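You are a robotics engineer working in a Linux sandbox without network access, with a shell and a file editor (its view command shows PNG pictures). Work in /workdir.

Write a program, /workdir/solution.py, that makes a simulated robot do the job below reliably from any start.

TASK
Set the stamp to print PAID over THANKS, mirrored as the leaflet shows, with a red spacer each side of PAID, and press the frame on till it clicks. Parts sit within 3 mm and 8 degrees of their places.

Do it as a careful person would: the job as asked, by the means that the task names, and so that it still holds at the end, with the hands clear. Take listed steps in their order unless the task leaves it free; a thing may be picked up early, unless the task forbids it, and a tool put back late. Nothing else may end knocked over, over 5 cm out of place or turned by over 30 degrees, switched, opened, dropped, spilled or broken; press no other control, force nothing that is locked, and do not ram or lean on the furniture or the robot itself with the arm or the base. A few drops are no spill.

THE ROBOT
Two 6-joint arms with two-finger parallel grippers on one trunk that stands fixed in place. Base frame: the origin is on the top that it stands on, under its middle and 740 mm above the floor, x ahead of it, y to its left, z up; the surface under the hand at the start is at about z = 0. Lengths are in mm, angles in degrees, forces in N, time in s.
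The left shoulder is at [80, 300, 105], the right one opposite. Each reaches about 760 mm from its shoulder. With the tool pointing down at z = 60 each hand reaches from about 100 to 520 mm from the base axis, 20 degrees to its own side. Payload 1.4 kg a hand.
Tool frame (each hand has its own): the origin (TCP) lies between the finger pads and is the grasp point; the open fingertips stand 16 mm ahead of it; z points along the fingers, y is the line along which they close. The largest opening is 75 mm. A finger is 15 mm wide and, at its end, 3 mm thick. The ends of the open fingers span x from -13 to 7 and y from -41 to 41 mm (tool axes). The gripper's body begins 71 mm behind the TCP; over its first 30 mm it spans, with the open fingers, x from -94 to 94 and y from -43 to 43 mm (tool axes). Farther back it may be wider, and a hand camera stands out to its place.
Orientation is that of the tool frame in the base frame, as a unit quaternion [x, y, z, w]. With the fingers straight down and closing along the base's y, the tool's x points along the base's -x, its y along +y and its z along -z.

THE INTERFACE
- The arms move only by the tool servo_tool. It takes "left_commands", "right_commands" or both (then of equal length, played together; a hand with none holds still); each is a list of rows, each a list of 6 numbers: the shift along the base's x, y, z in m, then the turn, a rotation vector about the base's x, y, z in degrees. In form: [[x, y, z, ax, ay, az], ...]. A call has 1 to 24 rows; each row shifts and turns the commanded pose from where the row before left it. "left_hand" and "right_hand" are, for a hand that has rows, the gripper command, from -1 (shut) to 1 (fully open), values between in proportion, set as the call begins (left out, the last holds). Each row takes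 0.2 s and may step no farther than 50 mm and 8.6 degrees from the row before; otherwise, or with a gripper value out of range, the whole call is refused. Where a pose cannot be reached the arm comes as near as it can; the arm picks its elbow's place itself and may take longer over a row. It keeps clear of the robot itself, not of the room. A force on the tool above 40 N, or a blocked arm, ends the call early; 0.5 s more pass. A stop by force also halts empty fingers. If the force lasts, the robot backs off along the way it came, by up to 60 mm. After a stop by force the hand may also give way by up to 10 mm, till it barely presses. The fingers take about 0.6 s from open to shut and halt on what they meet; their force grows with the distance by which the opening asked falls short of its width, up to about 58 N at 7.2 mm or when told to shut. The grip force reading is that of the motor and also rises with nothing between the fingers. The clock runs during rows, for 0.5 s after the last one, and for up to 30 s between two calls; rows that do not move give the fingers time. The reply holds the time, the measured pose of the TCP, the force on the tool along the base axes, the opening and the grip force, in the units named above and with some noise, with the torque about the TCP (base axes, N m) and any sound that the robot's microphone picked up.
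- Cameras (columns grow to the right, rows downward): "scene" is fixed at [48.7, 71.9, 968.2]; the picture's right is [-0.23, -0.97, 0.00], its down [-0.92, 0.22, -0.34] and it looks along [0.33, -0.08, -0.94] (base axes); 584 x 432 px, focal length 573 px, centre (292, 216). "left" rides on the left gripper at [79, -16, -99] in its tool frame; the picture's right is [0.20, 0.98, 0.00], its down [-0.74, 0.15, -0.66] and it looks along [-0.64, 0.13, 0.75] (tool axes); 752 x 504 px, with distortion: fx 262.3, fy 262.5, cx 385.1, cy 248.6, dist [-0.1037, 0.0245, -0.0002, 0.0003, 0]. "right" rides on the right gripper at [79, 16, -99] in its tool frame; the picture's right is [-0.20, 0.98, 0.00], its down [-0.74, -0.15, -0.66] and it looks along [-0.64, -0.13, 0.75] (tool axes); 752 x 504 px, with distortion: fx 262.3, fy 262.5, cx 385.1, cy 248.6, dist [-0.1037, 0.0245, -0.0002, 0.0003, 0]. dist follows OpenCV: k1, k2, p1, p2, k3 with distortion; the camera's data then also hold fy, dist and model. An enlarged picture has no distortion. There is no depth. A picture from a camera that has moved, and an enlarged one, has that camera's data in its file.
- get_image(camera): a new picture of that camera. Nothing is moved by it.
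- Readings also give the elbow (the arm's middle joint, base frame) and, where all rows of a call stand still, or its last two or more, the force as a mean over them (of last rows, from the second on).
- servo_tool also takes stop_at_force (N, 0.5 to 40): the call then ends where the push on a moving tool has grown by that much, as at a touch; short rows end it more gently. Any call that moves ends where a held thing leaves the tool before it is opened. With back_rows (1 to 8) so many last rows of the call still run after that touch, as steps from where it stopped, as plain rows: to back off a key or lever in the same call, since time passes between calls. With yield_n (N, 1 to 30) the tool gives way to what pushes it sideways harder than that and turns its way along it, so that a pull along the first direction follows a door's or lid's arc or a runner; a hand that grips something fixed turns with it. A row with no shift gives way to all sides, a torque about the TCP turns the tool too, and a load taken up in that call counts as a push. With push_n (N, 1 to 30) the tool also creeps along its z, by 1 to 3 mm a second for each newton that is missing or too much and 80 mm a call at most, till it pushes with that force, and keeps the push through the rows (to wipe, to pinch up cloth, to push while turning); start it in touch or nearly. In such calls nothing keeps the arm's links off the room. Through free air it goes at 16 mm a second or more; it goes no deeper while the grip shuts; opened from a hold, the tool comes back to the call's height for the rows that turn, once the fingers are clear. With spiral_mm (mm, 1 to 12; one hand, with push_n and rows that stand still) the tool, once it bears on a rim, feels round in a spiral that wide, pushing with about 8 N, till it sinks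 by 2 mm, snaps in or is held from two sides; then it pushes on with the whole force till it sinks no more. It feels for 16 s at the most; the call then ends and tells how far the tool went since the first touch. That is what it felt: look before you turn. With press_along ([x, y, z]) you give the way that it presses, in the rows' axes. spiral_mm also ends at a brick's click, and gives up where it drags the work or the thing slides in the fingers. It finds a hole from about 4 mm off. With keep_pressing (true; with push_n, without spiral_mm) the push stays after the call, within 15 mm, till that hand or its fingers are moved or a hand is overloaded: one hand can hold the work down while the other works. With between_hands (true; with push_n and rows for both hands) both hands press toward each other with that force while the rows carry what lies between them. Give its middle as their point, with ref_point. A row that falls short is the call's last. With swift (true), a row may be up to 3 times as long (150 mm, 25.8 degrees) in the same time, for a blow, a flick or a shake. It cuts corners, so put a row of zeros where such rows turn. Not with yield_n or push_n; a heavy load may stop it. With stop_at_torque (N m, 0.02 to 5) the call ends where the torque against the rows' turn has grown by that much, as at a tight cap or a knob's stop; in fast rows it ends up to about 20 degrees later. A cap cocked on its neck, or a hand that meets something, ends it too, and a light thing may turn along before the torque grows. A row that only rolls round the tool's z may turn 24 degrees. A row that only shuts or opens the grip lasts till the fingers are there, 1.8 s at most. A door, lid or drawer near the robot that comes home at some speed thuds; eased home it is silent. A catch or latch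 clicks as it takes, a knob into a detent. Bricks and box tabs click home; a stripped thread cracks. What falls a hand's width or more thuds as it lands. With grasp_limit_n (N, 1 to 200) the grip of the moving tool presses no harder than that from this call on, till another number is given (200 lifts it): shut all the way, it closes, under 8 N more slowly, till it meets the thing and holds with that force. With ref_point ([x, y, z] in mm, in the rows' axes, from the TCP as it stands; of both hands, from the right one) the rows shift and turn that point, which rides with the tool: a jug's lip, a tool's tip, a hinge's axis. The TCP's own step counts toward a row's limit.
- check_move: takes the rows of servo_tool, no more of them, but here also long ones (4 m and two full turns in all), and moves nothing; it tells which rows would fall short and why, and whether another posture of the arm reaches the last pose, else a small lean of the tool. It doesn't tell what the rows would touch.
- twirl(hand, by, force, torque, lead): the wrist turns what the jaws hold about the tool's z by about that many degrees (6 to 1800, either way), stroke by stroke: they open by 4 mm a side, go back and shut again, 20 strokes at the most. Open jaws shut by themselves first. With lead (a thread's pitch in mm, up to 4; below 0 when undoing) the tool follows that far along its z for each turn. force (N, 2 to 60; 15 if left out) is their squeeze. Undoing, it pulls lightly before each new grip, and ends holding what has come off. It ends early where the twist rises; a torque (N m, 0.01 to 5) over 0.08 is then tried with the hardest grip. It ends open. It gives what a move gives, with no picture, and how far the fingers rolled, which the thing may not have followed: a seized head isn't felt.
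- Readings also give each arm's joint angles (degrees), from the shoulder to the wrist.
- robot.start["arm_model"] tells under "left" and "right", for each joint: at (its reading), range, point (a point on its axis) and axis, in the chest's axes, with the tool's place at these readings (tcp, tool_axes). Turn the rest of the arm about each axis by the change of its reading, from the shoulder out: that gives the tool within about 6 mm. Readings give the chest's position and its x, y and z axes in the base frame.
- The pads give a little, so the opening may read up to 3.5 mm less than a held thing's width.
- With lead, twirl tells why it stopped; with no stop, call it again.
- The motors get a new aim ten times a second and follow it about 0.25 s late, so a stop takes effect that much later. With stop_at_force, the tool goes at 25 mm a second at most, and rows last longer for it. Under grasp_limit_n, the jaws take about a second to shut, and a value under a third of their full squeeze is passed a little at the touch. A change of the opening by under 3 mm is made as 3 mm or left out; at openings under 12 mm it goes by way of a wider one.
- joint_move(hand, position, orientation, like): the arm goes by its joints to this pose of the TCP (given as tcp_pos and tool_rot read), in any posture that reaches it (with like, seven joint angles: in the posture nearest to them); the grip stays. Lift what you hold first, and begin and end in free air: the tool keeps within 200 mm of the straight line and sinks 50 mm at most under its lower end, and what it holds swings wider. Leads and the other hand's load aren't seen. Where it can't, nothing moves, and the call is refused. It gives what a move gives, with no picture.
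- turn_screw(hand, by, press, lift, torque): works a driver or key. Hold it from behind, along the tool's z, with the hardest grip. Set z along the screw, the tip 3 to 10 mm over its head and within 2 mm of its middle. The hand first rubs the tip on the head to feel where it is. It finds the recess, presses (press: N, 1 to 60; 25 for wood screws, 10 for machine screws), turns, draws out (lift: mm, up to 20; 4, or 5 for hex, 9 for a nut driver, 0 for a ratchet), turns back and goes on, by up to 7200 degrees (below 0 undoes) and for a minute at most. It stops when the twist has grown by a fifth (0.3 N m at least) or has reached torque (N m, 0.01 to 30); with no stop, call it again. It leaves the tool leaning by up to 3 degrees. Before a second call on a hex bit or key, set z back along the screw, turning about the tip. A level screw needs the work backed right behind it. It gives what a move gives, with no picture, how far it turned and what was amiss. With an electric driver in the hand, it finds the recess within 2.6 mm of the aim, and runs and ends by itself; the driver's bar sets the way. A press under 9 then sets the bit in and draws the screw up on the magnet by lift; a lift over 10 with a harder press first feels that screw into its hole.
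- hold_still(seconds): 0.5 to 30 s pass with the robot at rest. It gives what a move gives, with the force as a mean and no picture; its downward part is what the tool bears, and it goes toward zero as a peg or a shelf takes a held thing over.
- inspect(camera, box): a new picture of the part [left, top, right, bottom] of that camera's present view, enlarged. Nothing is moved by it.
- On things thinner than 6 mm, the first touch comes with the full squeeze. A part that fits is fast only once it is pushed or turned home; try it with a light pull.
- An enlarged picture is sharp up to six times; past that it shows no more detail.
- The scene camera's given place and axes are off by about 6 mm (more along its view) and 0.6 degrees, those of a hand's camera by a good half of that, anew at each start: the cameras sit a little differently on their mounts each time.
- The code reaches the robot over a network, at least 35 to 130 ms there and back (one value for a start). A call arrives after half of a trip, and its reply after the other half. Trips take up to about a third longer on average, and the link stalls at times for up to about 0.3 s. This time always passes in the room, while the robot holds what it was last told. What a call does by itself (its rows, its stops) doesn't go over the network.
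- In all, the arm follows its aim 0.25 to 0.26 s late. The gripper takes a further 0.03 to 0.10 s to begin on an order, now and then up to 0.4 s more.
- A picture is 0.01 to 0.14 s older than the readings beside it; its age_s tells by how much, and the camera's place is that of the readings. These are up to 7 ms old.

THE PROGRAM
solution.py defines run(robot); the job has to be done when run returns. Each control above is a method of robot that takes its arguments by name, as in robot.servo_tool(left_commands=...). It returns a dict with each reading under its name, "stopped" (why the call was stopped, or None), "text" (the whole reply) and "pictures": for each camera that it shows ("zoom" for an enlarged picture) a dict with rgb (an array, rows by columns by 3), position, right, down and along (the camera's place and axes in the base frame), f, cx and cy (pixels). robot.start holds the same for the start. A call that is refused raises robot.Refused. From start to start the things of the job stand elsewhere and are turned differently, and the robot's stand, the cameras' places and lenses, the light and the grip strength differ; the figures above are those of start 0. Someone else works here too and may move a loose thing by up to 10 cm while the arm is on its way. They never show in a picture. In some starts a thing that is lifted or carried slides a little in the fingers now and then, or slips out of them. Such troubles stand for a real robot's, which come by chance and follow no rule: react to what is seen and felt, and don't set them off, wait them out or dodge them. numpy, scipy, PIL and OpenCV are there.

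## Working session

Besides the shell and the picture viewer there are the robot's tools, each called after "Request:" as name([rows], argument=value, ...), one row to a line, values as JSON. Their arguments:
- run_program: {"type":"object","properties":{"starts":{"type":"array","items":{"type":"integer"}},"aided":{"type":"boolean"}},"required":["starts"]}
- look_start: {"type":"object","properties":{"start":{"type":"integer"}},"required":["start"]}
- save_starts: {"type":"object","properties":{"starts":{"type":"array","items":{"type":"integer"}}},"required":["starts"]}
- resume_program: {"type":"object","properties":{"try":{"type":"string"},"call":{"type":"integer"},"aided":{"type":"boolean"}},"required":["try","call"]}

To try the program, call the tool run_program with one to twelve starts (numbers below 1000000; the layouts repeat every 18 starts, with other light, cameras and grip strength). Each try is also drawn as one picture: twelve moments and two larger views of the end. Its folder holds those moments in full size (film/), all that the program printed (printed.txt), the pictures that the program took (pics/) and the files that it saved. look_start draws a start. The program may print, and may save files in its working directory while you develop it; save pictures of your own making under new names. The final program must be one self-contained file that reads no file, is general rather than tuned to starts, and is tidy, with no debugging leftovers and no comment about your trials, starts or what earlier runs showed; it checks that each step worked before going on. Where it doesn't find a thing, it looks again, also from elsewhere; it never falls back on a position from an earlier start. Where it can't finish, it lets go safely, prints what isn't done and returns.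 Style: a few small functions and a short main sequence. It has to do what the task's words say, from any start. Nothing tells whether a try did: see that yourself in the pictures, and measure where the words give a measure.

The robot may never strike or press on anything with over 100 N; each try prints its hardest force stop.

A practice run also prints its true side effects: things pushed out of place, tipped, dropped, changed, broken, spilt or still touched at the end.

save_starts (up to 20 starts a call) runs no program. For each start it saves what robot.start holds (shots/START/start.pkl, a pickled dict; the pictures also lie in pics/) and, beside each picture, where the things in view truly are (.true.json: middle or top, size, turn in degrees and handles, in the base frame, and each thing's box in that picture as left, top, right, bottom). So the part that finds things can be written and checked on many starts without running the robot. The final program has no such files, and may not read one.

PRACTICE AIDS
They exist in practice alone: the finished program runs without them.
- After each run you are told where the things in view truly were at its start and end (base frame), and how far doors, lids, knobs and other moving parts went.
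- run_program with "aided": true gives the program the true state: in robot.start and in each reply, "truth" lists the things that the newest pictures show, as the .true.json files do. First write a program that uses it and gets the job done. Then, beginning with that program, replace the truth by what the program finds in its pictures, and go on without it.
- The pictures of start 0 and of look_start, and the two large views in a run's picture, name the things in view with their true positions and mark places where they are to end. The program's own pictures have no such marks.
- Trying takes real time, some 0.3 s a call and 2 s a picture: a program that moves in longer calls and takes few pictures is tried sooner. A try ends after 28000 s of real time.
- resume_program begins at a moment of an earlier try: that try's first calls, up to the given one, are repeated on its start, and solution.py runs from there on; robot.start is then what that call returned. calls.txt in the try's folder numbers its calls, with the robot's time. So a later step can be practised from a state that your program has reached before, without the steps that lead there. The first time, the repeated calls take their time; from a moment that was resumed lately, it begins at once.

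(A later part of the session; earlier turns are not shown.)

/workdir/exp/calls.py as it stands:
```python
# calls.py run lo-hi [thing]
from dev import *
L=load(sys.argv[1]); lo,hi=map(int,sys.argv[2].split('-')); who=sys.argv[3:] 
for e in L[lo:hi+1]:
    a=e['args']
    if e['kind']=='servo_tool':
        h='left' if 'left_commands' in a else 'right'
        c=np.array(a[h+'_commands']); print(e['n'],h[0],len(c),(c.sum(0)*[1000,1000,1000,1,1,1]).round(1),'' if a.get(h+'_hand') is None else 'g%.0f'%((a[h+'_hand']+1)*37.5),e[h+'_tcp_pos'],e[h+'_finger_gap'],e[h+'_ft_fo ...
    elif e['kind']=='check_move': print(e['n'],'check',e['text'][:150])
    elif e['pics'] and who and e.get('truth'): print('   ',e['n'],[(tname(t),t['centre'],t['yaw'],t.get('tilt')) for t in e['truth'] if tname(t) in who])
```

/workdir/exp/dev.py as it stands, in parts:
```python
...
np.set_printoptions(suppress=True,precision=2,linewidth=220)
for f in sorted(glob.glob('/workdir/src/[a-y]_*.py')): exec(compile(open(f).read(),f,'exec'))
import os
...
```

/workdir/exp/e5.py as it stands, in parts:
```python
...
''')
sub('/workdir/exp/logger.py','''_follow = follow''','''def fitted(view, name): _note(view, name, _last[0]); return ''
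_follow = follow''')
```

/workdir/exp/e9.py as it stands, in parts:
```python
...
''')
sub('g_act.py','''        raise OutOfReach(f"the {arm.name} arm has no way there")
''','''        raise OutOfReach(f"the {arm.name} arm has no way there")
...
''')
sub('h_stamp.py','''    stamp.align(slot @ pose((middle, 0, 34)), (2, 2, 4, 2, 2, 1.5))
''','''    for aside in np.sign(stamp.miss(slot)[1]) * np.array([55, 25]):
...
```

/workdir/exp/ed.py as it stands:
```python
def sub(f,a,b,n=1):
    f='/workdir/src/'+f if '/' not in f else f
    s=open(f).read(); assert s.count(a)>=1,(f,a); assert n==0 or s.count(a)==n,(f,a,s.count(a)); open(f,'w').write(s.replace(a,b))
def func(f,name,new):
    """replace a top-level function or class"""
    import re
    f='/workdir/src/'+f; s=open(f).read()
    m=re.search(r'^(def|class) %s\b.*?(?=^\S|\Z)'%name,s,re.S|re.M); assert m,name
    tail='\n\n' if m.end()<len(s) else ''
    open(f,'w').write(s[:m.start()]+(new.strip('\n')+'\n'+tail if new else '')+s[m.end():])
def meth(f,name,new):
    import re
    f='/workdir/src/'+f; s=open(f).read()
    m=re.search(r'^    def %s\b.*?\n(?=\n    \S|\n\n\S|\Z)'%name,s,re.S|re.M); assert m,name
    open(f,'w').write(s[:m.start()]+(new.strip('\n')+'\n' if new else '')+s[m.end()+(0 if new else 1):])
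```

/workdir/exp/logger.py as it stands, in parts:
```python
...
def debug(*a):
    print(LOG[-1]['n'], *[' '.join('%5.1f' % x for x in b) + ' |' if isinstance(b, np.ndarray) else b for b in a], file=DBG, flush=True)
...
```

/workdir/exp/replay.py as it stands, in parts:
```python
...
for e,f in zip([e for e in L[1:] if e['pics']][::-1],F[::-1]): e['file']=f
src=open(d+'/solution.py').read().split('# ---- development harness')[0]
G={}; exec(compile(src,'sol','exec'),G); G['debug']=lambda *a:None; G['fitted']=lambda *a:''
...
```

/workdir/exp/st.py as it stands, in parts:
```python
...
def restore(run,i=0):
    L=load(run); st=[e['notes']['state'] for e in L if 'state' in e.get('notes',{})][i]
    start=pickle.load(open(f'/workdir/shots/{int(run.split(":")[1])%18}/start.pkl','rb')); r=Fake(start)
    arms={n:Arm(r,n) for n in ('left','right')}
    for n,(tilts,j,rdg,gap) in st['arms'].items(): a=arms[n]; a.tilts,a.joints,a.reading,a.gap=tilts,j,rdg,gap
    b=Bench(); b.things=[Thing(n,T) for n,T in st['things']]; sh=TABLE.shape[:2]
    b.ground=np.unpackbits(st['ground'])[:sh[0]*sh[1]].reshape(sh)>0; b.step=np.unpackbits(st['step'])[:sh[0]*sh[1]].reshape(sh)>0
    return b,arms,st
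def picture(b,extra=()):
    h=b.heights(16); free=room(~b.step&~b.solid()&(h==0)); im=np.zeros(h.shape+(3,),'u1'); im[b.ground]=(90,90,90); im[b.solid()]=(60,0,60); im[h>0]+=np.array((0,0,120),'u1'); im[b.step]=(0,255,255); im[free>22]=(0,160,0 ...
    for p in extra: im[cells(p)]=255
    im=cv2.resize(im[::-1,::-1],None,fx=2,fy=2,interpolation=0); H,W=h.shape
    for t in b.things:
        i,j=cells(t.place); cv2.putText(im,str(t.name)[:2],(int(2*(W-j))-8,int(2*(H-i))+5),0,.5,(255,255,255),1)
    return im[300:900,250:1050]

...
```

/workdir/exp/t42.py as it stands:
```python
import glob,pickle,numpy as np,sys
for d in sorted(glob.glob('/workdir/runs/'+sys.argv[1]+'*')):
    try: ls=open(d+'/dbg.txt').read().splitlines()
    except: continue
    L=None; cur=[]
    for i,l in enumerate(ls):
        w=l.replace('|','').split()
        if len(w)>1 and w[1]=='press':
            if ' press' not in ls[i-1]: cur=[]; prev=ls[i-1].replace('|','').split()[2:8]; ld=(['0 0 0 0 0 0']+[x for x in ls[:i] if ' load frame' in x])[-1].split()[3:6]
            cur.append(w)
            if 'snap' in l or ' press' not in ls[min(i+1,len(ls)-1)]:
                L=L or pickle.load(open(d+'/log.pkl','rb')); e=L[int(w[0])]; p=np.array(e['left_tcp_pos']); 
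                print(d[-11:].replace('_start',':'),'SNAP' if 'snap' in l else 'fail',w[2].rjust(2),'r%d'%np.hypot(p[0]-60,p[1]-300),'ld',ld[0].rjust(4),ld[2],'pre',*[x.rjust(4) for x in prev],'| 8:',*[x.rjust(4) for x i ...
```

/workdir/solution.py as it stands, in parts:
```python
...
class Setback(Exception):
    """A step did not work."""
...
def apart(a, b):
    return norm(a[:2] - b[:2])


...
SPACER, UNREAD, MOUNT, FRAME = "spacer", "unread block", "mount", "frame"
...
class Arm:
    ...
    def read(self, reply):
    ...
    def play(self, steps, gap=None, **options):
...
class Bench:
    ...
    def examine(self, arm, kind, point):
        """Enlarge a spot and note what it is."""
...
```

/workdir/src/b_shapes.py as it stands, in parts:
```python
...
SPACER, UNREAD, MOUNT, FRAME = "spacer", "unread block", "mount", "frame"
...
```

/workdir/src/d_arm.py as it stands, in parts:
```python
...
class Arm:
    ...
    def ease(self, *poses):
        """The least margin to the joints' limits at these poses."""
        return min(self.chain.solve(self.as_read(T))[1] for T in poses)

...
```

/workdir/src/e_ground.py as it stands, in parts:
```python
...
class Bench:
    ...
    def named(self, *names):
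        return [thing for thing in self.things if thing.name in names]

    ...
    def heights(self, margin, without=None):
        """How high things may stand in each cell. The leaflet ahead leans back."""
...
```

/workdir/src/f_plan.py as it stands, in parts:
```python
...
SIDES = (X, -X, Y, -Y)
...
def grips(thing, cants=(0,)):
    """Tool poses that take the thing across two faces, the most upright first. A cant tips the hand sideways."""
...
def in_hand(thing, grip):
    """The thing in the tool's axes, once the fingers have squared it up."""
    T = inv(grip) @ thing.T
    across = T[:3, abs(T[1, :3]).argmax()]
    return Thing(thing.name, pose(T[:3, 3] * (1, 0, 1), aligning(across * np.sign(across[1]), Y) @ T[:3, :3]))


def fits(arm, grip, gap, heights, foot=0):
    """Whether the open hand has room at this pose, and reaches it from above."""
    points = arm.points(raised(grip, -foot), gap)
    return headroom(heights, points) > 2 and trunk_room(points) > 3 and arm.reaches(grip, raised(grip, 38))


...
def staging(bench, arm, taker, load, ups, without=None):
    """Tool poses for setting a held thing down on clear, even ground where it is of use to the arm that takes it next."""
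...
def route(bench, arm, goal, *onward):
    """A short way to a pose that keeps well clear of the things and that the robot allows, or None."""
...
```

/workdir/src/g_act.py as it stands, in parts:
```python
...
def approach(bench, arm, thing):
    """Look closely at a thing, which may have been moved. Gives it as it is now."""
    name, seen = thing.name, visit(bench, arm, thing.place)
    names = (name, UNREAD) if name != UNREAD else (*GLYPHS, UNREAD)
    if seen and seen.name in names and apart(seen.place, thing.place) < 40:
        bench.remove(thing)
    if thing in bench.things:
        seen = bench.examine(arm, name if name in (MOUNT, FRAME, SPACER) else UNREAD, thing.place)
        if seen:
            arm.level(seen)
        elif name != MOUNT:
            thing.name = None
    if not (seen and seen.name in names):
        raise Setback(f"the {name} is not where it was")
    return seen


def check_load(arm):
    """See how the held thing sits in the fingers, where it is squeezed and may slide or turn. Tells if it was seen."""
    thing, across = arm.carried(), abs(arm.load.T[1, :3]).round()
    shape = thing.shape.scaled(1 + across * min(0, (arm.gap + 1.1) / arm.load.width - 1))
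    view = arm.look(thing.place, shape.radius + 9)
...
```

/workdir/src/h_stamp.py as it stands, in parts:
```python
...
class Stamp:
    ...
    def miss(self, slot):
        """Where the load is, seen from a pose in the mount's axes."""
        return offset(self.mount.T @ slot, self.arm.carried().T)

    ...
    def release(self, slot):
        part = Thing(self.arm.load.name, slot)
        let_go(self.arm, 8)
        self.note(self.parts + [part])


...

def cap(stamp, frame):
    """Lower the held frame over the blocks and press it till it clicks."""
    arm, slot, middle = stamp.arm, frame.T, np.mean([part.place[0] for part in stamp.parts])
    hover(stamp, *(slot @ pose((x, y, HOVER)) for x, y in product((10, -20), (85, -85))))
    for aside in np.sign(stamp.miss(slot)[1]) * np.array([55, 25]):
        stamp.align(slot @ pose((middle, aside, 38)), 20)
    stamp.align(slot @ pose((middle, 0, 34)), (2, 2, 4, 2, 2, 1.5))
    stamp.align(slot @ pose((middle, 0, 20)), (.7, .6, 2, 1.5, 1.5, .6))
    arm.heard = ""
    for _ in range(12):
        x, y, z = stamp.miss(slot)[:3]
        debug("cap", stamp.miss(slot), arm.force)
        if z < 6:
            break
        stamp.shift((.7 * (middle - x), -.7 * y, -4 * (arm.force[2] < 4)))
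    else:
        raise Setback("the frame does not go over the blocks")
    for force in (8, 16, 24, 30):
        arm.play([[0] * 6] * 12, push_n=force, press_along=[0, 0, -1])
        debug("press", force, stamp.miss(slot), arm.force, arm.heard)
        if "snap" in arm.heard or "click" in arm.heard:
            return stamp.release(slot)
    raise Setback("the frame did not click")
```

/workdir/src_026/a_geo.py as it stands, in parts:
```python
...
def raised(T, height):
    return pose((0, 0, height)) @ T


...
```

```bash
cd /workdir; cat src/b_shapes.py src/c_vision.py
```

```text
# ---------------------------------------------------------------- the parts

SPACER, UNREAD, MOUNT, FRAME = "spacer", "unread block", "mount", "frame"
BEND = [(np.sin(a), np.cos(a)) for a in np.radians(np.arange(0, 181, 30))]
S_HALF = [(0, 0), (1.5, .35), (2.8, 1.2), (3.35, 2.5), (2.9, 3.8), (1.6, 4.7), (0, 5), (-1.8, 4.6), (-3.1, 3.4)]
GLYPHS = {  # middle lines of the 2 mm strokes, mirrored, as seen on an upright block
    "P": [[(3.2, -5), (3.2, 5)] + [(-.5 - 3 * s, 2.15 + 2.85 * c) for s, c in BEND] + [(3.2, -.7)]],
    "A": [[(-4, -5), (0, 5), (4, -5)], [(-2.7, -1.8), (2.7, -1.8)]],
    "I": [[(0, -5), (0, 5)]],
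    "D": [[(3.6, -5), (3.6, 5)] + [(.8 - 4.45 * s, 5 * c) for s, c in BEND] + [(3.6, -5)]],
    "T": [[(-4, 5), (4, 5)], [(0, -5), (0, 5)]],
    "H": [[(-3.5, -5), (-3.5, 5)], [(3.5, -5), (3.5, 5)], [(-3.5, 0), (3.5, 0)]],
    "N": [[(-3.4, 5), (-3.4, -5), (3.4, 5), (3.4, -5)]],
    "K": [[(3.2, -5), (3.2, 5)], [(-3.3, 5), (3.2, -1.2)], [(-3.8, -5), (.9, .9)]],
    "S": [S_HALF, [(-x, -y) for x, y in S_HALF]],
    "L": [[(3.1, 5), (3.1, -5), (-3.3, -5)]],
    "E": [[(-3.2, 5), (3.4, 5), (3.4, -5), (-3.2, -5)], [(-2.3, 0), (3.4, 0)]],
}
X, Y, Z = np.eye(3)


def strokes(letter):
    return np.array([pair for line in GLYPHS.get(letter, []) for pair in zip(line, line[1:])], float)


def stroke_distance(points, letter):
    a, b = strokes(letter).transpose(1, 0, 2)
    d = points[..., None, :2] - a
    t = np.clip((d * (b - a)).sum(-1) / ((b - a) ** 2).sum(-1), 0, 1)
    return norm(d - t[..., None] * (b - a), axis=-1).min(-1)


def along(a, b, step):
    """The middles of equal parts of a line, and one part as a vector."""
    n = max(1, round(norm(b - a) / step))
    return [(a + (b - a) * (i + .5) / n, (b - a) / n) for i in range(n)]


def box_edges(corners, step, bevel):
    """Edge samples of a box with bevelled ends: place, run, two lines, three face normals."""
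    axes = np.eye(3)
    for i, j, k in ((0, 1, 2), (1, 2, 0), (2, 0, 1)):
        for a, b in ((0, 0), (0, 1), (1, 0), (1, 1)):
            base = axes[j] * corners[a, j] + axes[k] * corners[b, k]
            one, other, cut = axes[j] * (2 * a - 1), axes[k] * (2 * b - 1), bevel * (i < 2)
            for p, run in along(base + axes[i] * (corners[0, i] + 1), base + axes[i] * (corners[1, i] - 1), step):
                yield p, run, p - cut * other, p - cut * one, one, one + other, other


def glyph_edges(letter, step):
    """Edge samples, as in box_edges, of the raised letter."""
    for a, b in strokes(letter):
        for p, run in along(np.r_[a, 14], np.r_[b, 14], step):
            for side in (np.cross(unit(run), Z), np.cross(Z, unit(run))):
                if stroke_distance(p + 1.6 * side, letter) > 1.4:
                    yield p + side - Z, run, p + side, p + side - 2 * Z, Z, side, 0 * Z


class Shape:
    """The edges of a part made of boxes."""

    def __init__(self, boxes, step, bevel=1.0, letter=None):
        self.boxes = self.own_boxes = np.array(boxes)
        self.rows = self.own_rows = np.array([*(e for b in boxes for e in box_edges(b, step, bevel)), *glyph_edges(letter, step)])
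        self.radius = norm(self.boxes, axis=2).max()
        self.size = np.ptp(self.boxes, (0, 1))
        self.points = lattice_points(np.array([self.boxes.min((0, 1)), self.boxes.max((0, 1))]), 9)

    def fill(self, parts):
        """From now on it looks as it does with these parts in it."""
        self.boxes = np.vstack([self.own_boxes] + [p.shape.boxes + p.place for p in parts])
        self.rows = np.vstack([self.own_rows] + [p.shape.rows + np.outer([1, 0, 1, 1, 0, 0, 0], p.place) for p in parts])

    def scaled(self, factors):
        shape = copy(self)
        shape.boxes, shape.rows = self.boxes * factors, self.rows * factors
        return shape

    def edges(self, eye):
        """What the eye sees: places, runs, the two lines of each edge and how plain each line is."""
        rows = self.rows[~hidden(self.rows[:, 0], eye, self.boxes)]
        front = (((eye - rows[:, :1]) * rows[:, 4:]).sum(2) > 0).astype(int)
        weight = np.array([0, 1, .35])[front[:, :2] + front[:, 1:]]
        seen = weight.any(1)
        return rows[seen, 0], rows[seen, 1], rows[seen, 2:4], weight[seen]


def bars(length, rail, bar, z):
    """The two end bars, two rails and middle bar that both the mount and the frame have."""
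    return [box((-length, length), (-bar, bar), z)] + [
        b for s in (-1, 1) for b in (box((s * length, s * 54), (-29, 29), z),
                                     box((-length, length), (s * rail, s * 29), z))]


SHAPES = {name: Shape([box((-7, 7), (-8, 8), (-12, 12))], 1.6, letter=name) for name in [*GLYPHS, UNREAD]}
SHAPES[SPACER] = Shape([box((-7, 7), (-8, 8), (-10.5, 10.5))], 1.6)
SHAPES[MOUNT] = Shape(bars(42.9, 23.75, 7.25, (-9, 0)) + [box((-54, 54), (-29, 29), (-35, -9))], 4, .85)
SHAPES[FRAME] = Shape(bars(43.2, 24.05, 6.95, (-4.4, 4.4)), 4, .95)
GRID = np.stack(np.meshgrid(np.arange(-9, 9.1, .5), np.arange(-9, 9.1, .5), [13]), -1)[:, :, 0]
TEMPLATES = {name: np.clip(1.7 - stroke_distance(GRID[5:-5, 6:-6], name), 0, 1).astype("f4") for name in GLYPHS}


class Thing:
    """A part and its pose."""

    def __init__(self, name, T):
        self.name, self.T = name, T

    shape = property(lambda self: SHAPES[self.name or UNREAD])
    place = property(lambda self: self.T[:3, 3])
    points = property(lambda self: apply(self.T, self.shape.points))
    foot = property(lambda self: self.points[:, 2].min())
    upright = property(lambda self: self.T[2, 2] > .9)
    leaning = property(lambda self: abs(self.T[2, :3]).max() < .98)
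    width = property(lambda self: self.shape.size[abs(self.T[1, :3]).argmax()])  # along y, the line of a grip

    def likenesses(self):
        """The poses in which it looks the same."""
        flips = [turn(), turn(x=180)] if self.name == SPACER else [turn()]
        turns = [turn(), turn(z=180)] if self.name in (*"HINS", SPACER, FRAME, MOUNT, UNREAD) else [turn()]
        return [self.T @ flip @ half for flip in flips for half in turns]

# ---------------------------------------------------------------- seeing

STANDING, LYING = [np.eye(3)], [rot(x=90), rot(y=90)]
LEANING = [rot(y=pitch) @ rot(x=roll) @ rot(y=90) for pitch in range(-45, 46, 15) for roll in range(0, 180, 15)]


def camera_pose(picture):
    return pose(picture["position"], rot(*rotvec(np.array([picture["right"], picture["down"], picture["along"]]).T)))


class View:
    """A hand camera's picture, with the camera's place."""

    def __init__(self, picture, T, screens=()):
        self.T, self.eye, self.to_camera = T, T[:3, 3], inv(T)
        self.picture, self.screens = picture, list(screens)  # screens: (pose, boxes) of what stands in the way
        self.f = np.array([picture["f"], picture.get("fy", picture["f"])])
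        self.centre = np.array([picture["cx"], picture["cy"]]) - .5
        self.k1, self.k2 = picture.get("dist", (0, 0))[:2]
        self.size = np.array(picture["rgb"].shape[1::-1])
        r, g, b = cv2.split(np.log(cv2.GaussianBlur(picture["rgb"].astype("f4"), (0, 0), .8) + 12))
        self.image = cv2.merge([g, 3 * ((r + b) / 2 - g), r - b])  # brightness, lack of green, warmth

    def pixels(self, points):
        q = apply(self.to_camera, points)
        x = q[..., :2] / np.maximum(q[..., 2:], 1)
        r = np.minimum((x * x).sum(-1, keepdims=True), 5)
        return self.centre + self.f * x * (1 + self.k1 * r + self.k2 * r * r)

    def rays(self, uv):
        x = seen = (uv - self.centre) / self.f
        for _ in range(8):
            r = (x * x).sum(-1, keepdims=True)
            x = seen / (1 + self.k1 * r + self.k2 * r * r)
        return unit(x @ self.T[:3, :2].T + self.T[:3, 2])

    def scale(self, point):
        """Pixels a millimetre at this point."""
        return norm(self.pixels(point + self.T[:3, 0]) - self.pixels(point))

    def sample(self, uv, image=None):
        image = self.image if image is None else image
        values = cv2.remap(image, uv.reshape(len(uv), -1, 2).astype("f4"), None, cv2.INTER_LINEAR,
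                           borderMode=cv2.BORDER_REPLICATE)
        return values.reshape(uv.shape[:-1] + image.shape[2:])

    def shows(self, points):
        uv = self.pixels(points)
        seen = ((uv > 3) & (uv < self.size - 4)).all(-1)
        for T, boxes in self.screens:
            seen &= ~hidden(apply(inv(T), points), apply(inv(T), self.eye), boxes)
        return seen


def edge_peaks(view, lines, weight, run, normal, spread):
    """Offsets along the normals at which the picture has an edge, with their strengths."""
    steps, half = np.linspace(-3 * spread - 1, 3 * spread + 1, 33), max(1, spread / 3)
    across = (steps[:, None] + [-half, half])[:, :, None, None] * normal[:, None, None, None, None]
    lengthwise = np.linspace(-.5, .5, 7)[:, None] * run[:, None, None, None, None]
    colour = view.sample(view.pixels(lines)[:, :, None, None, None] + across + lengthwise).mean(4)
    contrast = np.sqrt(norm(colour[:, :, :, 1] - colour[:, :, :, 0], axis=3) + .02) - .2
    g = np.maximum((contrast * weight[..., None]).sum(1), 0)
    left, mid, right = g[:, :-2], g[:, 1:-1], g[:, 2:]
    between = np.clip((right - left) / (2 * (2 * mid - left - right) + 1e-9), -.5, .5) * (steps[1] - steps[0])
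    return steps[1:-1] + between, (mid / (g.max(1, keepdims=True) + .05)) ** 2 * ((mid > left) & (mid >= right))


def fit(view, shape, T, spreads=None, slack=(10, 10, 10, 4, 4, 4)):
    """Pull a pose onto the picture's edges. Gives the pose and the share of edges that were found."""
    start, prior, share = T, np.diag(1 / np.square(slack)), 0
    for spread in spreads or (1.5, 1, .6, .4, .25, .15)[0 if shape.radius > 30 else 2:]:
        spread = max(spread * view.scale(T[:3, 3]), .6)
        points, runs, lines, weight = shape.edges(apply(inv(T), view.eye))
        seen = view.shows(apply(T, points))
        if seen.mean() < .25:
            return T, 0
        points, runs, lines, weight = points[seen], runs[seen], lines[seen], weight[seen]
        uv = view.pixels(apply(T, points))
        run = view.pixels(apply(T, points + runs)) - uv
        normal = unit(run[:, ::-1] * [-1, 1])
        J = np.stack([((view.pixels(apply(nudge(T, e / 100), points)) - uv) * normal).sum(1) * 100
                      for e in np.eye(6)], 1)
        places, strength = edge_peaks(view, apply(T, lines), weight, run, normal, spread)
        worth = weight.max(1) * norm(run, axis=1) / norm(run, axis=1).mean()
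        step = np.zeros(6)
        for _ in range(5):
            w = strength * np.exp(-.5 * ((places - (J @ step)[:, None]) / spread) ** 2)
            aim, found = (w * places).sum(1) / (w.sum(1) + 1e-9), w.sum(1) / (w.sum(1) + .15)
            k = found * worth / (2 * spread ** 2)
            step = np.linalg.solve(J.T @ (J * k[:, None]) + prior, J.T @ (k * aim) + prior @ offset(T, start))
        T, share = nudge(T, step), np.average(found, weights=worth) / .85
    return T, share


def search(view, shape, poses, reach, cell):
    """Slide each pose across the picture to where its edges agree best. The best come first."""
    centre = poses[0][:3, 3]
    pitch, mid = view.scale(centre) * cell, view.pixels(centre)
    r = int(reach / cell)
    n = int(1.4 * shape.radius / cell) + r
    ticks = np.arange(-n, n + 1) * pitch
    crop = view.sample(mid + np.stack(np.meshgrid(ticks, ticks), -1), cv2.GaussianBlur(view.image, (0, 0), pitch / 2))
    gx, gy = cv2.Sobel(crop, -1, 1, 0) / 4, cv2.Sobel(crop, -1, 0, 1) / 4
    layers = []
    for a in np.arange(12) * np.pi / 12:
        c, s = float(np.cos(a)), float(np.sin(a))
        edge = np.maximum(norm(gx * c + gy * s, axis=2) - norm(gy * c - gx * s, axis=2), 0)
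        layers.append(cv2.GaussianBlur(edge / (edge + .1), (0, 0), .8))
    windows = np.lib.stride_tricks.sliding_window_view(np.array(layers), (2 * r + 1, 2 * r + 1), (1, 2))
    results = []
    for T in poses:
        _, runs, lines, weight = shape.edges(apply(inv(T), view.eye))
        points = lines[np.arange(len(lines)), weight.argmax(1)]
        uv = view.pixels(apply(T, points))
        run = view.pixels(apply(T, points + runs)) - uv
        layer = np.rint(np.arctan2(run[:, 0], -run[:, 1]) * 12 / np.pi).astype(int) % 12
        u, v = np.clip(np.rint((uv - mid) / pitch).astype(int) + n - r, 0, 2 * (n - r)).T
        worth = (weight.max(1) * norm(run, axis=1) * (.05 + view.shows(apply(T, points)))).astype("f4")
        scores = np.tensordot(worth / worth.sum(), windows[layer, v, u], 1)
        row, column = np.unravel_index(scores.argmax(), scores.shape)
        results.append((scores.max(), pose(view.T[:3, :2] @ [column - r, row - r] * cell) @ T))
    return [T for _, T in sorted(results, key=lambda result: -result[0])]


def ink_map(view, point):
    """How much darker than their surroundings strokes of a letter's width are."""
    width = int(3.2 * view.scale(point)) * 2 + 1
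    return cv2.morphologyEx(view.image[..., 0], cv2.MORPH_BLACKHAT, np.ones((width, width), "u1"))


def read_letter(view, ink, T):
    """The letter on the block's +z end: agreement, name and the pose in which it is upright."""
    results = []
    for quarter in range(4):
        turned = T @ turn(z=90 * quarter)
        face = view.sample(view.pixels(apply(turned, GRID)), ink)
        for name, template in TEMPLATES.items():
            _, score, _, (u, v) = cv2.minMaxLoc(cv2.matchTemplate(face, template, cv2.TM_CCOEFF_NORMED))
            results.append((score * min(1, face.std() / .12), name, turned @ pose(((u - 6) / 2, (v - 5) / 2, 0))))
    return max(results, key=lambda result: result[0])


def letter_in_front(view, T):
    """Whether the block's +z end, which the camera sees, is the one that is black with the letter."""
    ends = apply(T, [(GRID[6:-6, 8:-8] + z * Z) * side for side in (1, -1) for z in (-2.5, -1, .5)]).reshape(2, -1, 3)
    near, far = (np.percentile(np.where(view.shows(end), view.sample(view.pixels(end))[:, 0], 9), 2) for end in ends)
    body = np.percentile(view.sample(view.pixels(apply(T, SHAPES[UNREAD].points * .6)))[:, 0], 75)
    return near < min(far, body - 1.05 - min(1.4 * unit(view.eye - T[:3, 3]) @ T[:3, 2], .7))


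def name_block(view, ink, T):
    """Work out what a box-shaped fit may be. Gives scores, names and poses."""
    T = T if (view.eye - T[:3, 3]) @ T[:3, 2] > 0 else T @ turn(x=180)
    eye = unit(apply(inv(T), view.eye))
    agreement, name, upright = read_letter(view, ink, T)
    if agreement > .55 and eye[2] > .3:
        upright, share = fit(view, SHAPES[name], upright)
        yield share + read_letter(view, ink, upright)[0] - .8, name, upright
    T, share = fit(view, SHAPES[UNREAD], T, (.25, .15))
    face = GRID[10:-10, 10:-10] * (1, 2, 0)
    side = (face + 8 * np.sign(eye[1]) * Z)[..., [0, 2, 1]] if abs(eye[1]) > abs(eye[0]) else (
        face + 7 * np.sign(eye[0]) * Z)[..., [2, 0, 1]]
    inked = np.percentile(view.sample(view.pixels(apply(T, side)), ink), 85) > .25
    yield share - .05 - .3 * inked - .15 * (abs(T[2, 2]) > .5), UNREAD, T if letter_in_front(view, T) else T @ turn(x=180)


def red(view, T):
    return np.median(view.sample(view.pixels(apply(T, GRID[10:-10, 12:-12] - 4 * Z)))[..., 1]) > .6


def plain(view, point):
    """Whether the picture has no edges around a point."""
    patch = view.sample(view.pixels(point + GRID * (1.5, 1.5, 0) @ view.T[:3, :3].T), cv2.GaussianBlur(view.image, (0, 0), 2))
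    return np.percentile(norm(np.gradient(patch, .75, axis=(0, 1)), axis=(0, 3)), 95) < .17


def candidates(view, kind, point, rests, pitch, reach):
    """Scored fits of a part that rests in one of these ways near the point."""
    shape, ink, large = SHAPES[kind], ink_map(view, point), kind in (MOUNT, FRAME)
    poses = [pose(view.eye + (point - view.eye) * scale, rot(z=yaw) @ rest) for rest in rests
             for scale in ((1, .94, 1.06) if len(rests) < 4 else (1,)) for yaw in range(0, 360 if kind == MOUNT else 180, pitch)]
    for T in search(view, shape, poses, reach, 1.5 if large else .7)[:4]:
        T, share = fit(view, shape, T)
        for score, name, T in name_block(view, ink, T) if kind == UNREAD else [(share, kind, T)]:
            yield score - (1 if large else .08) * Thing(name, T).leaning, name, T


def identify(view, kind, point):
    """The name and pose of the thing near this point; no name if nothing fits. Unusual poses are tried when others fit ill."""
    large, score = kind in (MOUNT, FRAME), -9
    rounds = [(9, STANDING, 10, 9), (9, LYING, 10, 9), (.85, LEANING, 15, 9), (.7, STANDING + LYING, 10, 18)]
    for enough, *way in [(9, STANDING, 5, 24)] if large else rounds:
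        for result in candidates(view, kind, point, *way) if score < enough else ():
            if result[0] > score:
                score, name, T = result
    if abs(T[2, 3] - point[2]) > 27 or score < (.48 if large else .7) or not large and red(view, T) != (name == SPACER):
        return None, pose(point)
    return name, T @ turn(x=180) if name == SPACER and T[2, 2] < -.5 else T


def follow(view, thing, reach, slack=(10, 10, 10, 2, 2, 4)):
    """Find a thing again within this reach of where it was. Tells whether that worked."""
    large = thing.shape.radius > 30
    poses = [pose((thing.place - view.eye) * s) @ thing.T for s in ((0, -.07, .07) if reach > 10 else (0,))]
    fits = [fit(view, thing.shape, T, slack=slack) for T in search(view, thing.shape, poses, reach, 1 if large else .7)]
    T, share = max(fits, key=lambda result: result[1])
    if reach > 10:
        T, share = fit(view, thing.shape, T, slack=slack)
    found = share > (.45 if large else .66)
    if found:
        thing.T = T
    return found
```

```bash
cd /workdir/exp; cat > t44.py <<'E'
from st import *
b,arms,st=restore('28:90'); thing=b.things[st['thing']]; print(thing.name, thing.T.round(2), b.named(MOUNT)[0].T.round(2))
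h=b.heights(3,thing); left=arms['left']
for an in ('right','left'):
  arm=arms[an]
  for cants in ((0,),(15,-15)):
    for g in grips(thing,cants):
        load=in_hand(thing,g)
        if fits(arm,g,round(load.width+12),h,thing.foot):
            print(an,cants,g[:3,2].round(2),g[:3,1].round(2),'ease %.0f'%arm.ease(g,raised(g,38)), 'load',load.T[:3,2].round(2),
              'stageZ',any(True for _ in staging(b,arm,left,load,[Z],thing)),'stageS',any(True for _ in staging(b,arm,left,load,SIDES,thing)), 'route', route(b,arm,raised(g,38),g) is not None)
cv2.imwrite('/workdir/pics/m.png',picture(b))
E
python t44.py; grep -n "SETBACK\|take\|things" ../runs/028_start90/dbg.txt | cut -c1-330 | tail -40
```

```text
unread block [[  0.    -0.99  -0.14 483.04]
 [ -0.    -0.14   0.99  -6.83]
 [ -1.    -0.    -0.    10.51]
 [  0.     0.     0.     1.  ]] [[  0.87   0.5   -0.   423.16]
 [ -0.5    0.87   0.    40.43]
 [  0.    -0.     1.    37.96]
 [  0.     0.     0.     1.  ]]
right (0,) [-0.06  0.4  -0.91] [0.99 0.14 0.  ] ease 13 load [ 0.91 -0.    0.41] stageZ False stageS True route True
right (15, -15) [ 0.18  0.44 -0.88] [0.96 0.14 0.26] ease 13 load [ 0.91 -0.    0.41] stageZ False stageS True route True
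1:94 things L[370, -181, 18] frame[457, -127, 12] N[306, -183, 20] I[264, -257, 19] spacer[385, 3, 7]* E[308, -127, 19] K[338, -102, 23] mount[419, 52, 38] spacer[481, -62, 21] A[386, -60, 23] A[478, -249, 22] unread block[480, 3, 15]* H[408, -273, 22] S[159, -224, 9] D[79, -110, 9] T[109, -47, 15]
3:108 take right spacer 483.9 -55.2  21.3 | 1.0
7:153 take left spacer 176.3  11.0  12.6 | 1.0
25:202 take left D  82.4 -122.1  17.2 | 1.0
29:244 take left D 270.9 351.3  11.9 | 1.0
46:292 take right I 264.9 -266.4  19.2 | 1.0
50:335 take left I 157.6  10.2  14.6 | 1.0
68:383 take right A 386.9 -45.8  22.3 | 1.0
72:428 take left A 158.2  10.5  15.4 | 1.0
95:482 SETBACK the unread block is not where it was
101:499 take right unread block 486.2  12.7  10.5 | -0.0
102:500 SETBACK the right hand has no grip on the unread block
108:515 SETBACK the unread block is not where it was
114:530 SETBACK the unread block is not where it was
120:545 SETBACK the unread block is not where it was
126:558 SETBACK the unread block is not where it was
132:575 SETBACK the P is not where it was
138:590 SETBACK the unread block is not where it was
144:605 SETBACK the unread block is not where it was
150:621 SETBACK the unread block is not where it was
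156:636 SETBACK the unread block is not where it was
```

```bash
cd /workdir/exp; python t42.py '028'; for s in 89 93; do n=$(grep press ../runs/028_start$s/dbg.txt | tail -1 | cut -d' ' -f1); python calls.py 28:$s $((n-5))-$((n+4)) | cut -c1-250; done
```

```text
028:81 SNAP 16 r247 ld  3.4 14.1 pre  0.2 -0.2  5.1 -0.0 -0.1  0.3 | 8:  0.8 -0.0  0.5 -0.0 -0.0  0.3 | end  0.4  0.4 -0.7 -0.2 -0.1 16.1
028:84 SNAP 16 r229 ld  2.5 11.9 pre -1.0  0.4  5.6 -1.0  0.0  0.2 | 8:  0.1  0.9  1.1 -0.8 -0.2  0.3 | end  0.2  1.0 -0.1 -0.1 -0.3 16.0
028:85 SNAP 16 r315 ld  3.2 12.7 pre  0.8  0.4  1.3  0.1 -1.6  0.2 | 8:  0.8  0.4 -1.6  0.1 -1.8  0.3 | end  1.2  0.8 -3.2  0.0 -2.5 14.2
028:86 SNAP 16 r205 ld  3.6 13.6 pre  0.6  0.7  5.5  0.1 -0.2  0.2 | 8:  2.6  1.0 -1.3  0.1 -1.0  0.3 | end  2.5  0.9 -2.3  0.3 -1.0 17.0
028:87 fail 30 r326 ld  3.2 12.7 pre  0.4  0.0  2.2 -0.5 -0.8  0.2 | 8:  1.3  0.7 -0.6 -0.4 -1.3  0.3 | end -0.3  0.7 -4.5 -0.5 -2.7 29.3
028:87 fail 30 r325 ld  3.2 12.3 pre  1.0 -0.2  4.9  1.4 -1.4  0.2 | 8:  1.3 -0.5 -0.3  1.3 -1.8  0.2 | end -0.3  0.1 -4.2  1.4 -3.0 29.2
028:87 SNAP 16 r327 ld  2.6 13.8 pre  1.3  0.4  1.6 -0.5 -1.5  0.1 | 8:  1.5  0.3 -0.7 -0.3 -1.6  0.0 | end  1.7  0.2 -1.9 -0.4 -2.4 13.1
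028:88 fail 30 r338 ld  3.9 12.2 pre  0.1  0.5  2.9 -0.5  0.2  0.1 | 8:  0.0 -0.7  0.5 -0.9 -0.0  0.2 | end -1.1  1.3 -4.2 -2.3  0.5 29.2
028:88 SNAP 16 r340 ld  3.8 12.2 pre  0.4  0.2  2.0  1.0 -0.6  0.3 | 8: -0.0 -0.8 -0.5  0.7 -0.4  0.3 | end -0.4 -0.1 -1.7  0.5 -0.3 15.1
028:89 SNAP 16 r384 ld  3.2 13.9 pre  0.1 -0.2  2.6 -0.3 -0.3  0.2 | 8:  0.7 -0.1 -0.0 -0.8 -1.2  0.3 | end  1.3  0.2 -2.0 -1.1 -2.0 15.0
028:92 SNAP 16 r320 ld  2.6 11.9 pre -1.5 -0.3  5.0 -0.1 -0.2  0.0 | 8: -0.7  1.2 -0.3  0.7 -0.5  0.0 | end  1.1  0.9 -1.7  1.1 -0.6 15.8
028:93 fail 30 r381 ld  2.2 13.1 pre  1.0  0.7  4.9 -0.5 -0.9  0.4 | 8:  2.1 -0.2 -1.3 -0.8 -1.8  0.4 | end  1.9 -0.0 -5.1 -1.7 -3.8 28.7
028:93 fail 30 r381 ld  2.1 13.3 pre  1.2  0.5  3.7 -0.5 -1.5  0.2 | 8:  2.7 -0.2 -1.4 -0.6 -2.7  0.2 | end  2.6  0.3 -5.9 -1.3 -4.7 28.9
028:93 SNAP 30 r381 ld  2.2 12.7 pre  2.3 -0.1  5.5 -1.3 -1.6 -0.2 | 8:  2.5 -0.3 -0.6 -1.5 -2.3 -0.2 | end  2.6 -0.3 -8.5 -2.3 -4.3 27.6
028:95 SNAP 16 r206 ld  4.7 12.1 pre  0.7  0.1  2.1 -0.1 -0.8 -0.1 | 8:  0.1  0.4 -0.1 -0.0 -1.0  0.0 | end  0.6  0.1 -1.2 -0.1 -1.1 16.3
028:97 SNAP 16 r314 ld  4.5 12.2 pre -1.5  0.4  3.2 -1.0  0.2  0.0 | 8: -0.6  0.6  0.9 -0.8 -0.2  0.2 | end -0.9  0.8 -0.5  0.5 -0.5 14.2
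1432 l 2 [-0.5 -0.4 -4.  -0.   0.   0. ]  [346.7, 43.8, 60.4] 56.7 [0.2, -0.3, -0.4]  
1434 l 2 [ 0.1  0.1 -4.  -0.   0.   0. ]  [346.9, 43.9, 56.4] 56.7 [0.0, -0.7, -0.3]  
1436 l 12 [0. 0. 0. 0. 0. 0.]  [347.3, 44.0, 53.9] 56.7 [-0.2, 0.2, 6.9]  
1437 l 12 [0. 0. 0. 0. 0. 0.]  [347.6, 44.5, 51.9] 56.7 [-0.9, 0.0, 15.0]  ['heard: snap']
1438 l 5 [0. 0. 0. 0. 0. 0.] g66 [348.1, 43.5, 24.5] 65.8 [0.6, -0.8, 0.6]  
1439 l 3 [ 0.  0. 45. -0.  0.  0.]  [347.0, 46.2, 62.0] 65.8 [-2.9, 2.1, -0.9]  
1440 check every row is in reach
1441 l 8 [10.9 -1.3 38.9 -0.9 12.3  0.1] g75 [356.3, 42.3, 105.6] 74.9 [-1.0, 0.2, 0.8]  
1875 l 2 [-0.1 -0.1 -4.   0.  -0.  -0. ]  [332.3, 32.4, 56.9] 56.9 [0.2, -0.5, 0.6]  
1877 l 12 [0. 0. 0. 0. 0. 0.]  [332.7, 32.2, 50.6] 56.9 [-1.1, -0.4, 6.8]  
1878 l 12 [0. 0. 0. 0. 0. 0.]  [332.6, 32.3, 49.7] 56.9 [-2.6, 0.9, 14.4]  
1879 l 12 [0. 0. 0. 0. 0. 0.]  [333.1, 32.6, 47.5] 57.1 [-5.1, 2.3, 22.2]  
1880 l 12 [0. 0. 0. 0. 0. 0.]  [332.3, 32.5, 42.6] 57.1 [-6.4, 3.4, 27.6]  ['heard: snap']
1881 l 5 [0. 0. 0. 0. 0. 0.] g66 [333.2, 32.2, 16.5] 66.1 [0.4, -0.6, 0.0] stopped in row 2 (left hand): the force on the tool passed its limit at 40 N (the readings are from after the stop); the commanded pose is now the measured one 
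1882 l 3 [ 0.  0. 45.  0. -0. -0.]  [333.4, 30.6, 55.7] 66.1 [-0.1, -0.1, -1.8]  
1883 check every row is in reach
1884 l 8 [37.4 -8.2 44.   3.5  3.4  0.7] g75 [372.7, 22.0, 104.5] 75.1 [-2.3, 0.3, 0.5]  
```

```bash
cd /workdir; rm -rf src_028; cp -r src src_028; cd exp; cat > e10.py <<'E'
from ed import *
sub('h_stamp.py','''def cap(stamp, frame):
    """Lower the held frame over the blocks and press it till it clicks."""''','''def press(stamp, slot):
    """Press on the frame, harder each time and then with a rocking hand, and ease off. Tells whether it clicked."""
    arm, sway = stamp.arm, [1] * 3 + [-1] * 6 + [1] * 3
    for force, axis in ((8, 0 * X), (16, 0 * X), (18, Y), (18, X), (26, Y), (26, X)):
        arm.play(np.outer(sway, [0, 0, 0, *stamp.mount.T[:3, :3] @ axis]), push_n=force, press_along=[0, 0, -1])
        debug("press", force, stamp.miss(slot), arm.force, arm.heard, axis)
        clicked = "snap" in arm.heard or "click" in arm.heard
        if clicked:
            break
    arm.play([[0] * 6] * 18, push_n=4, press_along=[0, 0, -1])
    debug("eased", stamp.miss(slot), arm.force)
    return clicked


def cap(stamp, frame):
    """Lower the held frame over the blocks and press it home."""''')
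sub('h_stamp.py','''    for force in (8, 16, 24, 30):
        arm.play([[0] * 6] * 12, push_n=force, press_along=[0, 0, -1])
        debug("press", force, stamp.miss(slot), arm.force, arm.heard)
        if "snap" in arm.heard or "click" in arm.heard:
            return stamp.release(slot)
    raise Setback("the frame did not click")
''','''    if not press(stamp, slot):
        raise Setback("the frame did not click")
    stamp.release(slot)
''')
sub('g_act.py','''    if not (seen and seen.name in names):
        raise Setback(f"the {name} is not where it was")
    return seen
''','''    if not (seen and seen.name in names):
        arm.missed.append(thing.T)
        raise Setback(f"the {name} is not where it was")
    for large in bench.named(MOUNT, FRAME):
        if 0 < apart(large.place, seen.place) < 110 and name != MOUNT:
            bench.examine(arm, large.name, large.place)
            debug("beside", large.name, large.place, *[t.place for t in bench.named(large.name)])
    return seen
''')
E
python e10.py; cd ..; cat > build.py <<'E'
import sys,glob,re
parts=sorted(glob.glob('/workdir/src/[a-y]_*.py'))
args=sys.argv[1:]
if args==['final']: parts+=['/workdir/src/z_main.py']
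elif not args: parts+=['/workdir/src/z_main.py','/workdir/exp/logger.py']
else: parts+=['/workdir/exp/'+a for a in args]+['/workdir/exp/logger.py']
s=''.join(open(p).read() for p in parts)
if args==['final']:
    s=re.sub(r'^ *debug\(.*\n','',s,flags=re.M); s=re.sub(r'\n{4,}','\n\n\n',s); assert 'debug' not in s and 'fitted' not in s
compile(s,'solution.py','exec'); open('/workdir/solution.py','w').write(s); print(len(s.splitlines()),'lines')
E
python build.py final; python build.py; grep -n "missed\|misses" src/*.py
```

```text
1470 lines
1546 lines
src/d_arm.py:79:        self.missed = []  # poses that it was sent to in vain
src/d_arm.py:120:    def misses(self, point):
src/d_arm.py:121:        return sum(apart(T[:3, 3], point) < 40 for T in self.missed)
src/f_plan.py:92:                    and all(apart(p, tried) > 30 for tried in bench.tried[-3:]) and not taker.misses(p)), key=rank)
src/f_plan.py:107:                   and not any((abs(offset(g, T)) < (30, 30, 30, 9, 9, 9)).all() for T in arm.missed)]
src/g_act.py:87:        arm.missed.append(thing.T)
src/g_act.py:131:        arm.missed.append(grip)
src/z_main.py:24:        return arm.misses(thing.place), thing.name != name, not thing.upright, from_left, (arm is left) != for_left
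src/z_main.py:37:        arm.missed.append(thing.T)
```

```bash
cd /workdir/exp; cat > e11.py <<'E'
from ed import *
sub('g_act.py','''            thing.name = None
    if not (seen and seen.name in names):
        arm.missed.append(thing.T)
''','''            thing.name = None
            arm.missed.append(thing.T)
    if not (seen and seen.name in names):
''')
E
python e11.py; cd ..; python build.py
```

```text
1546 lines
```

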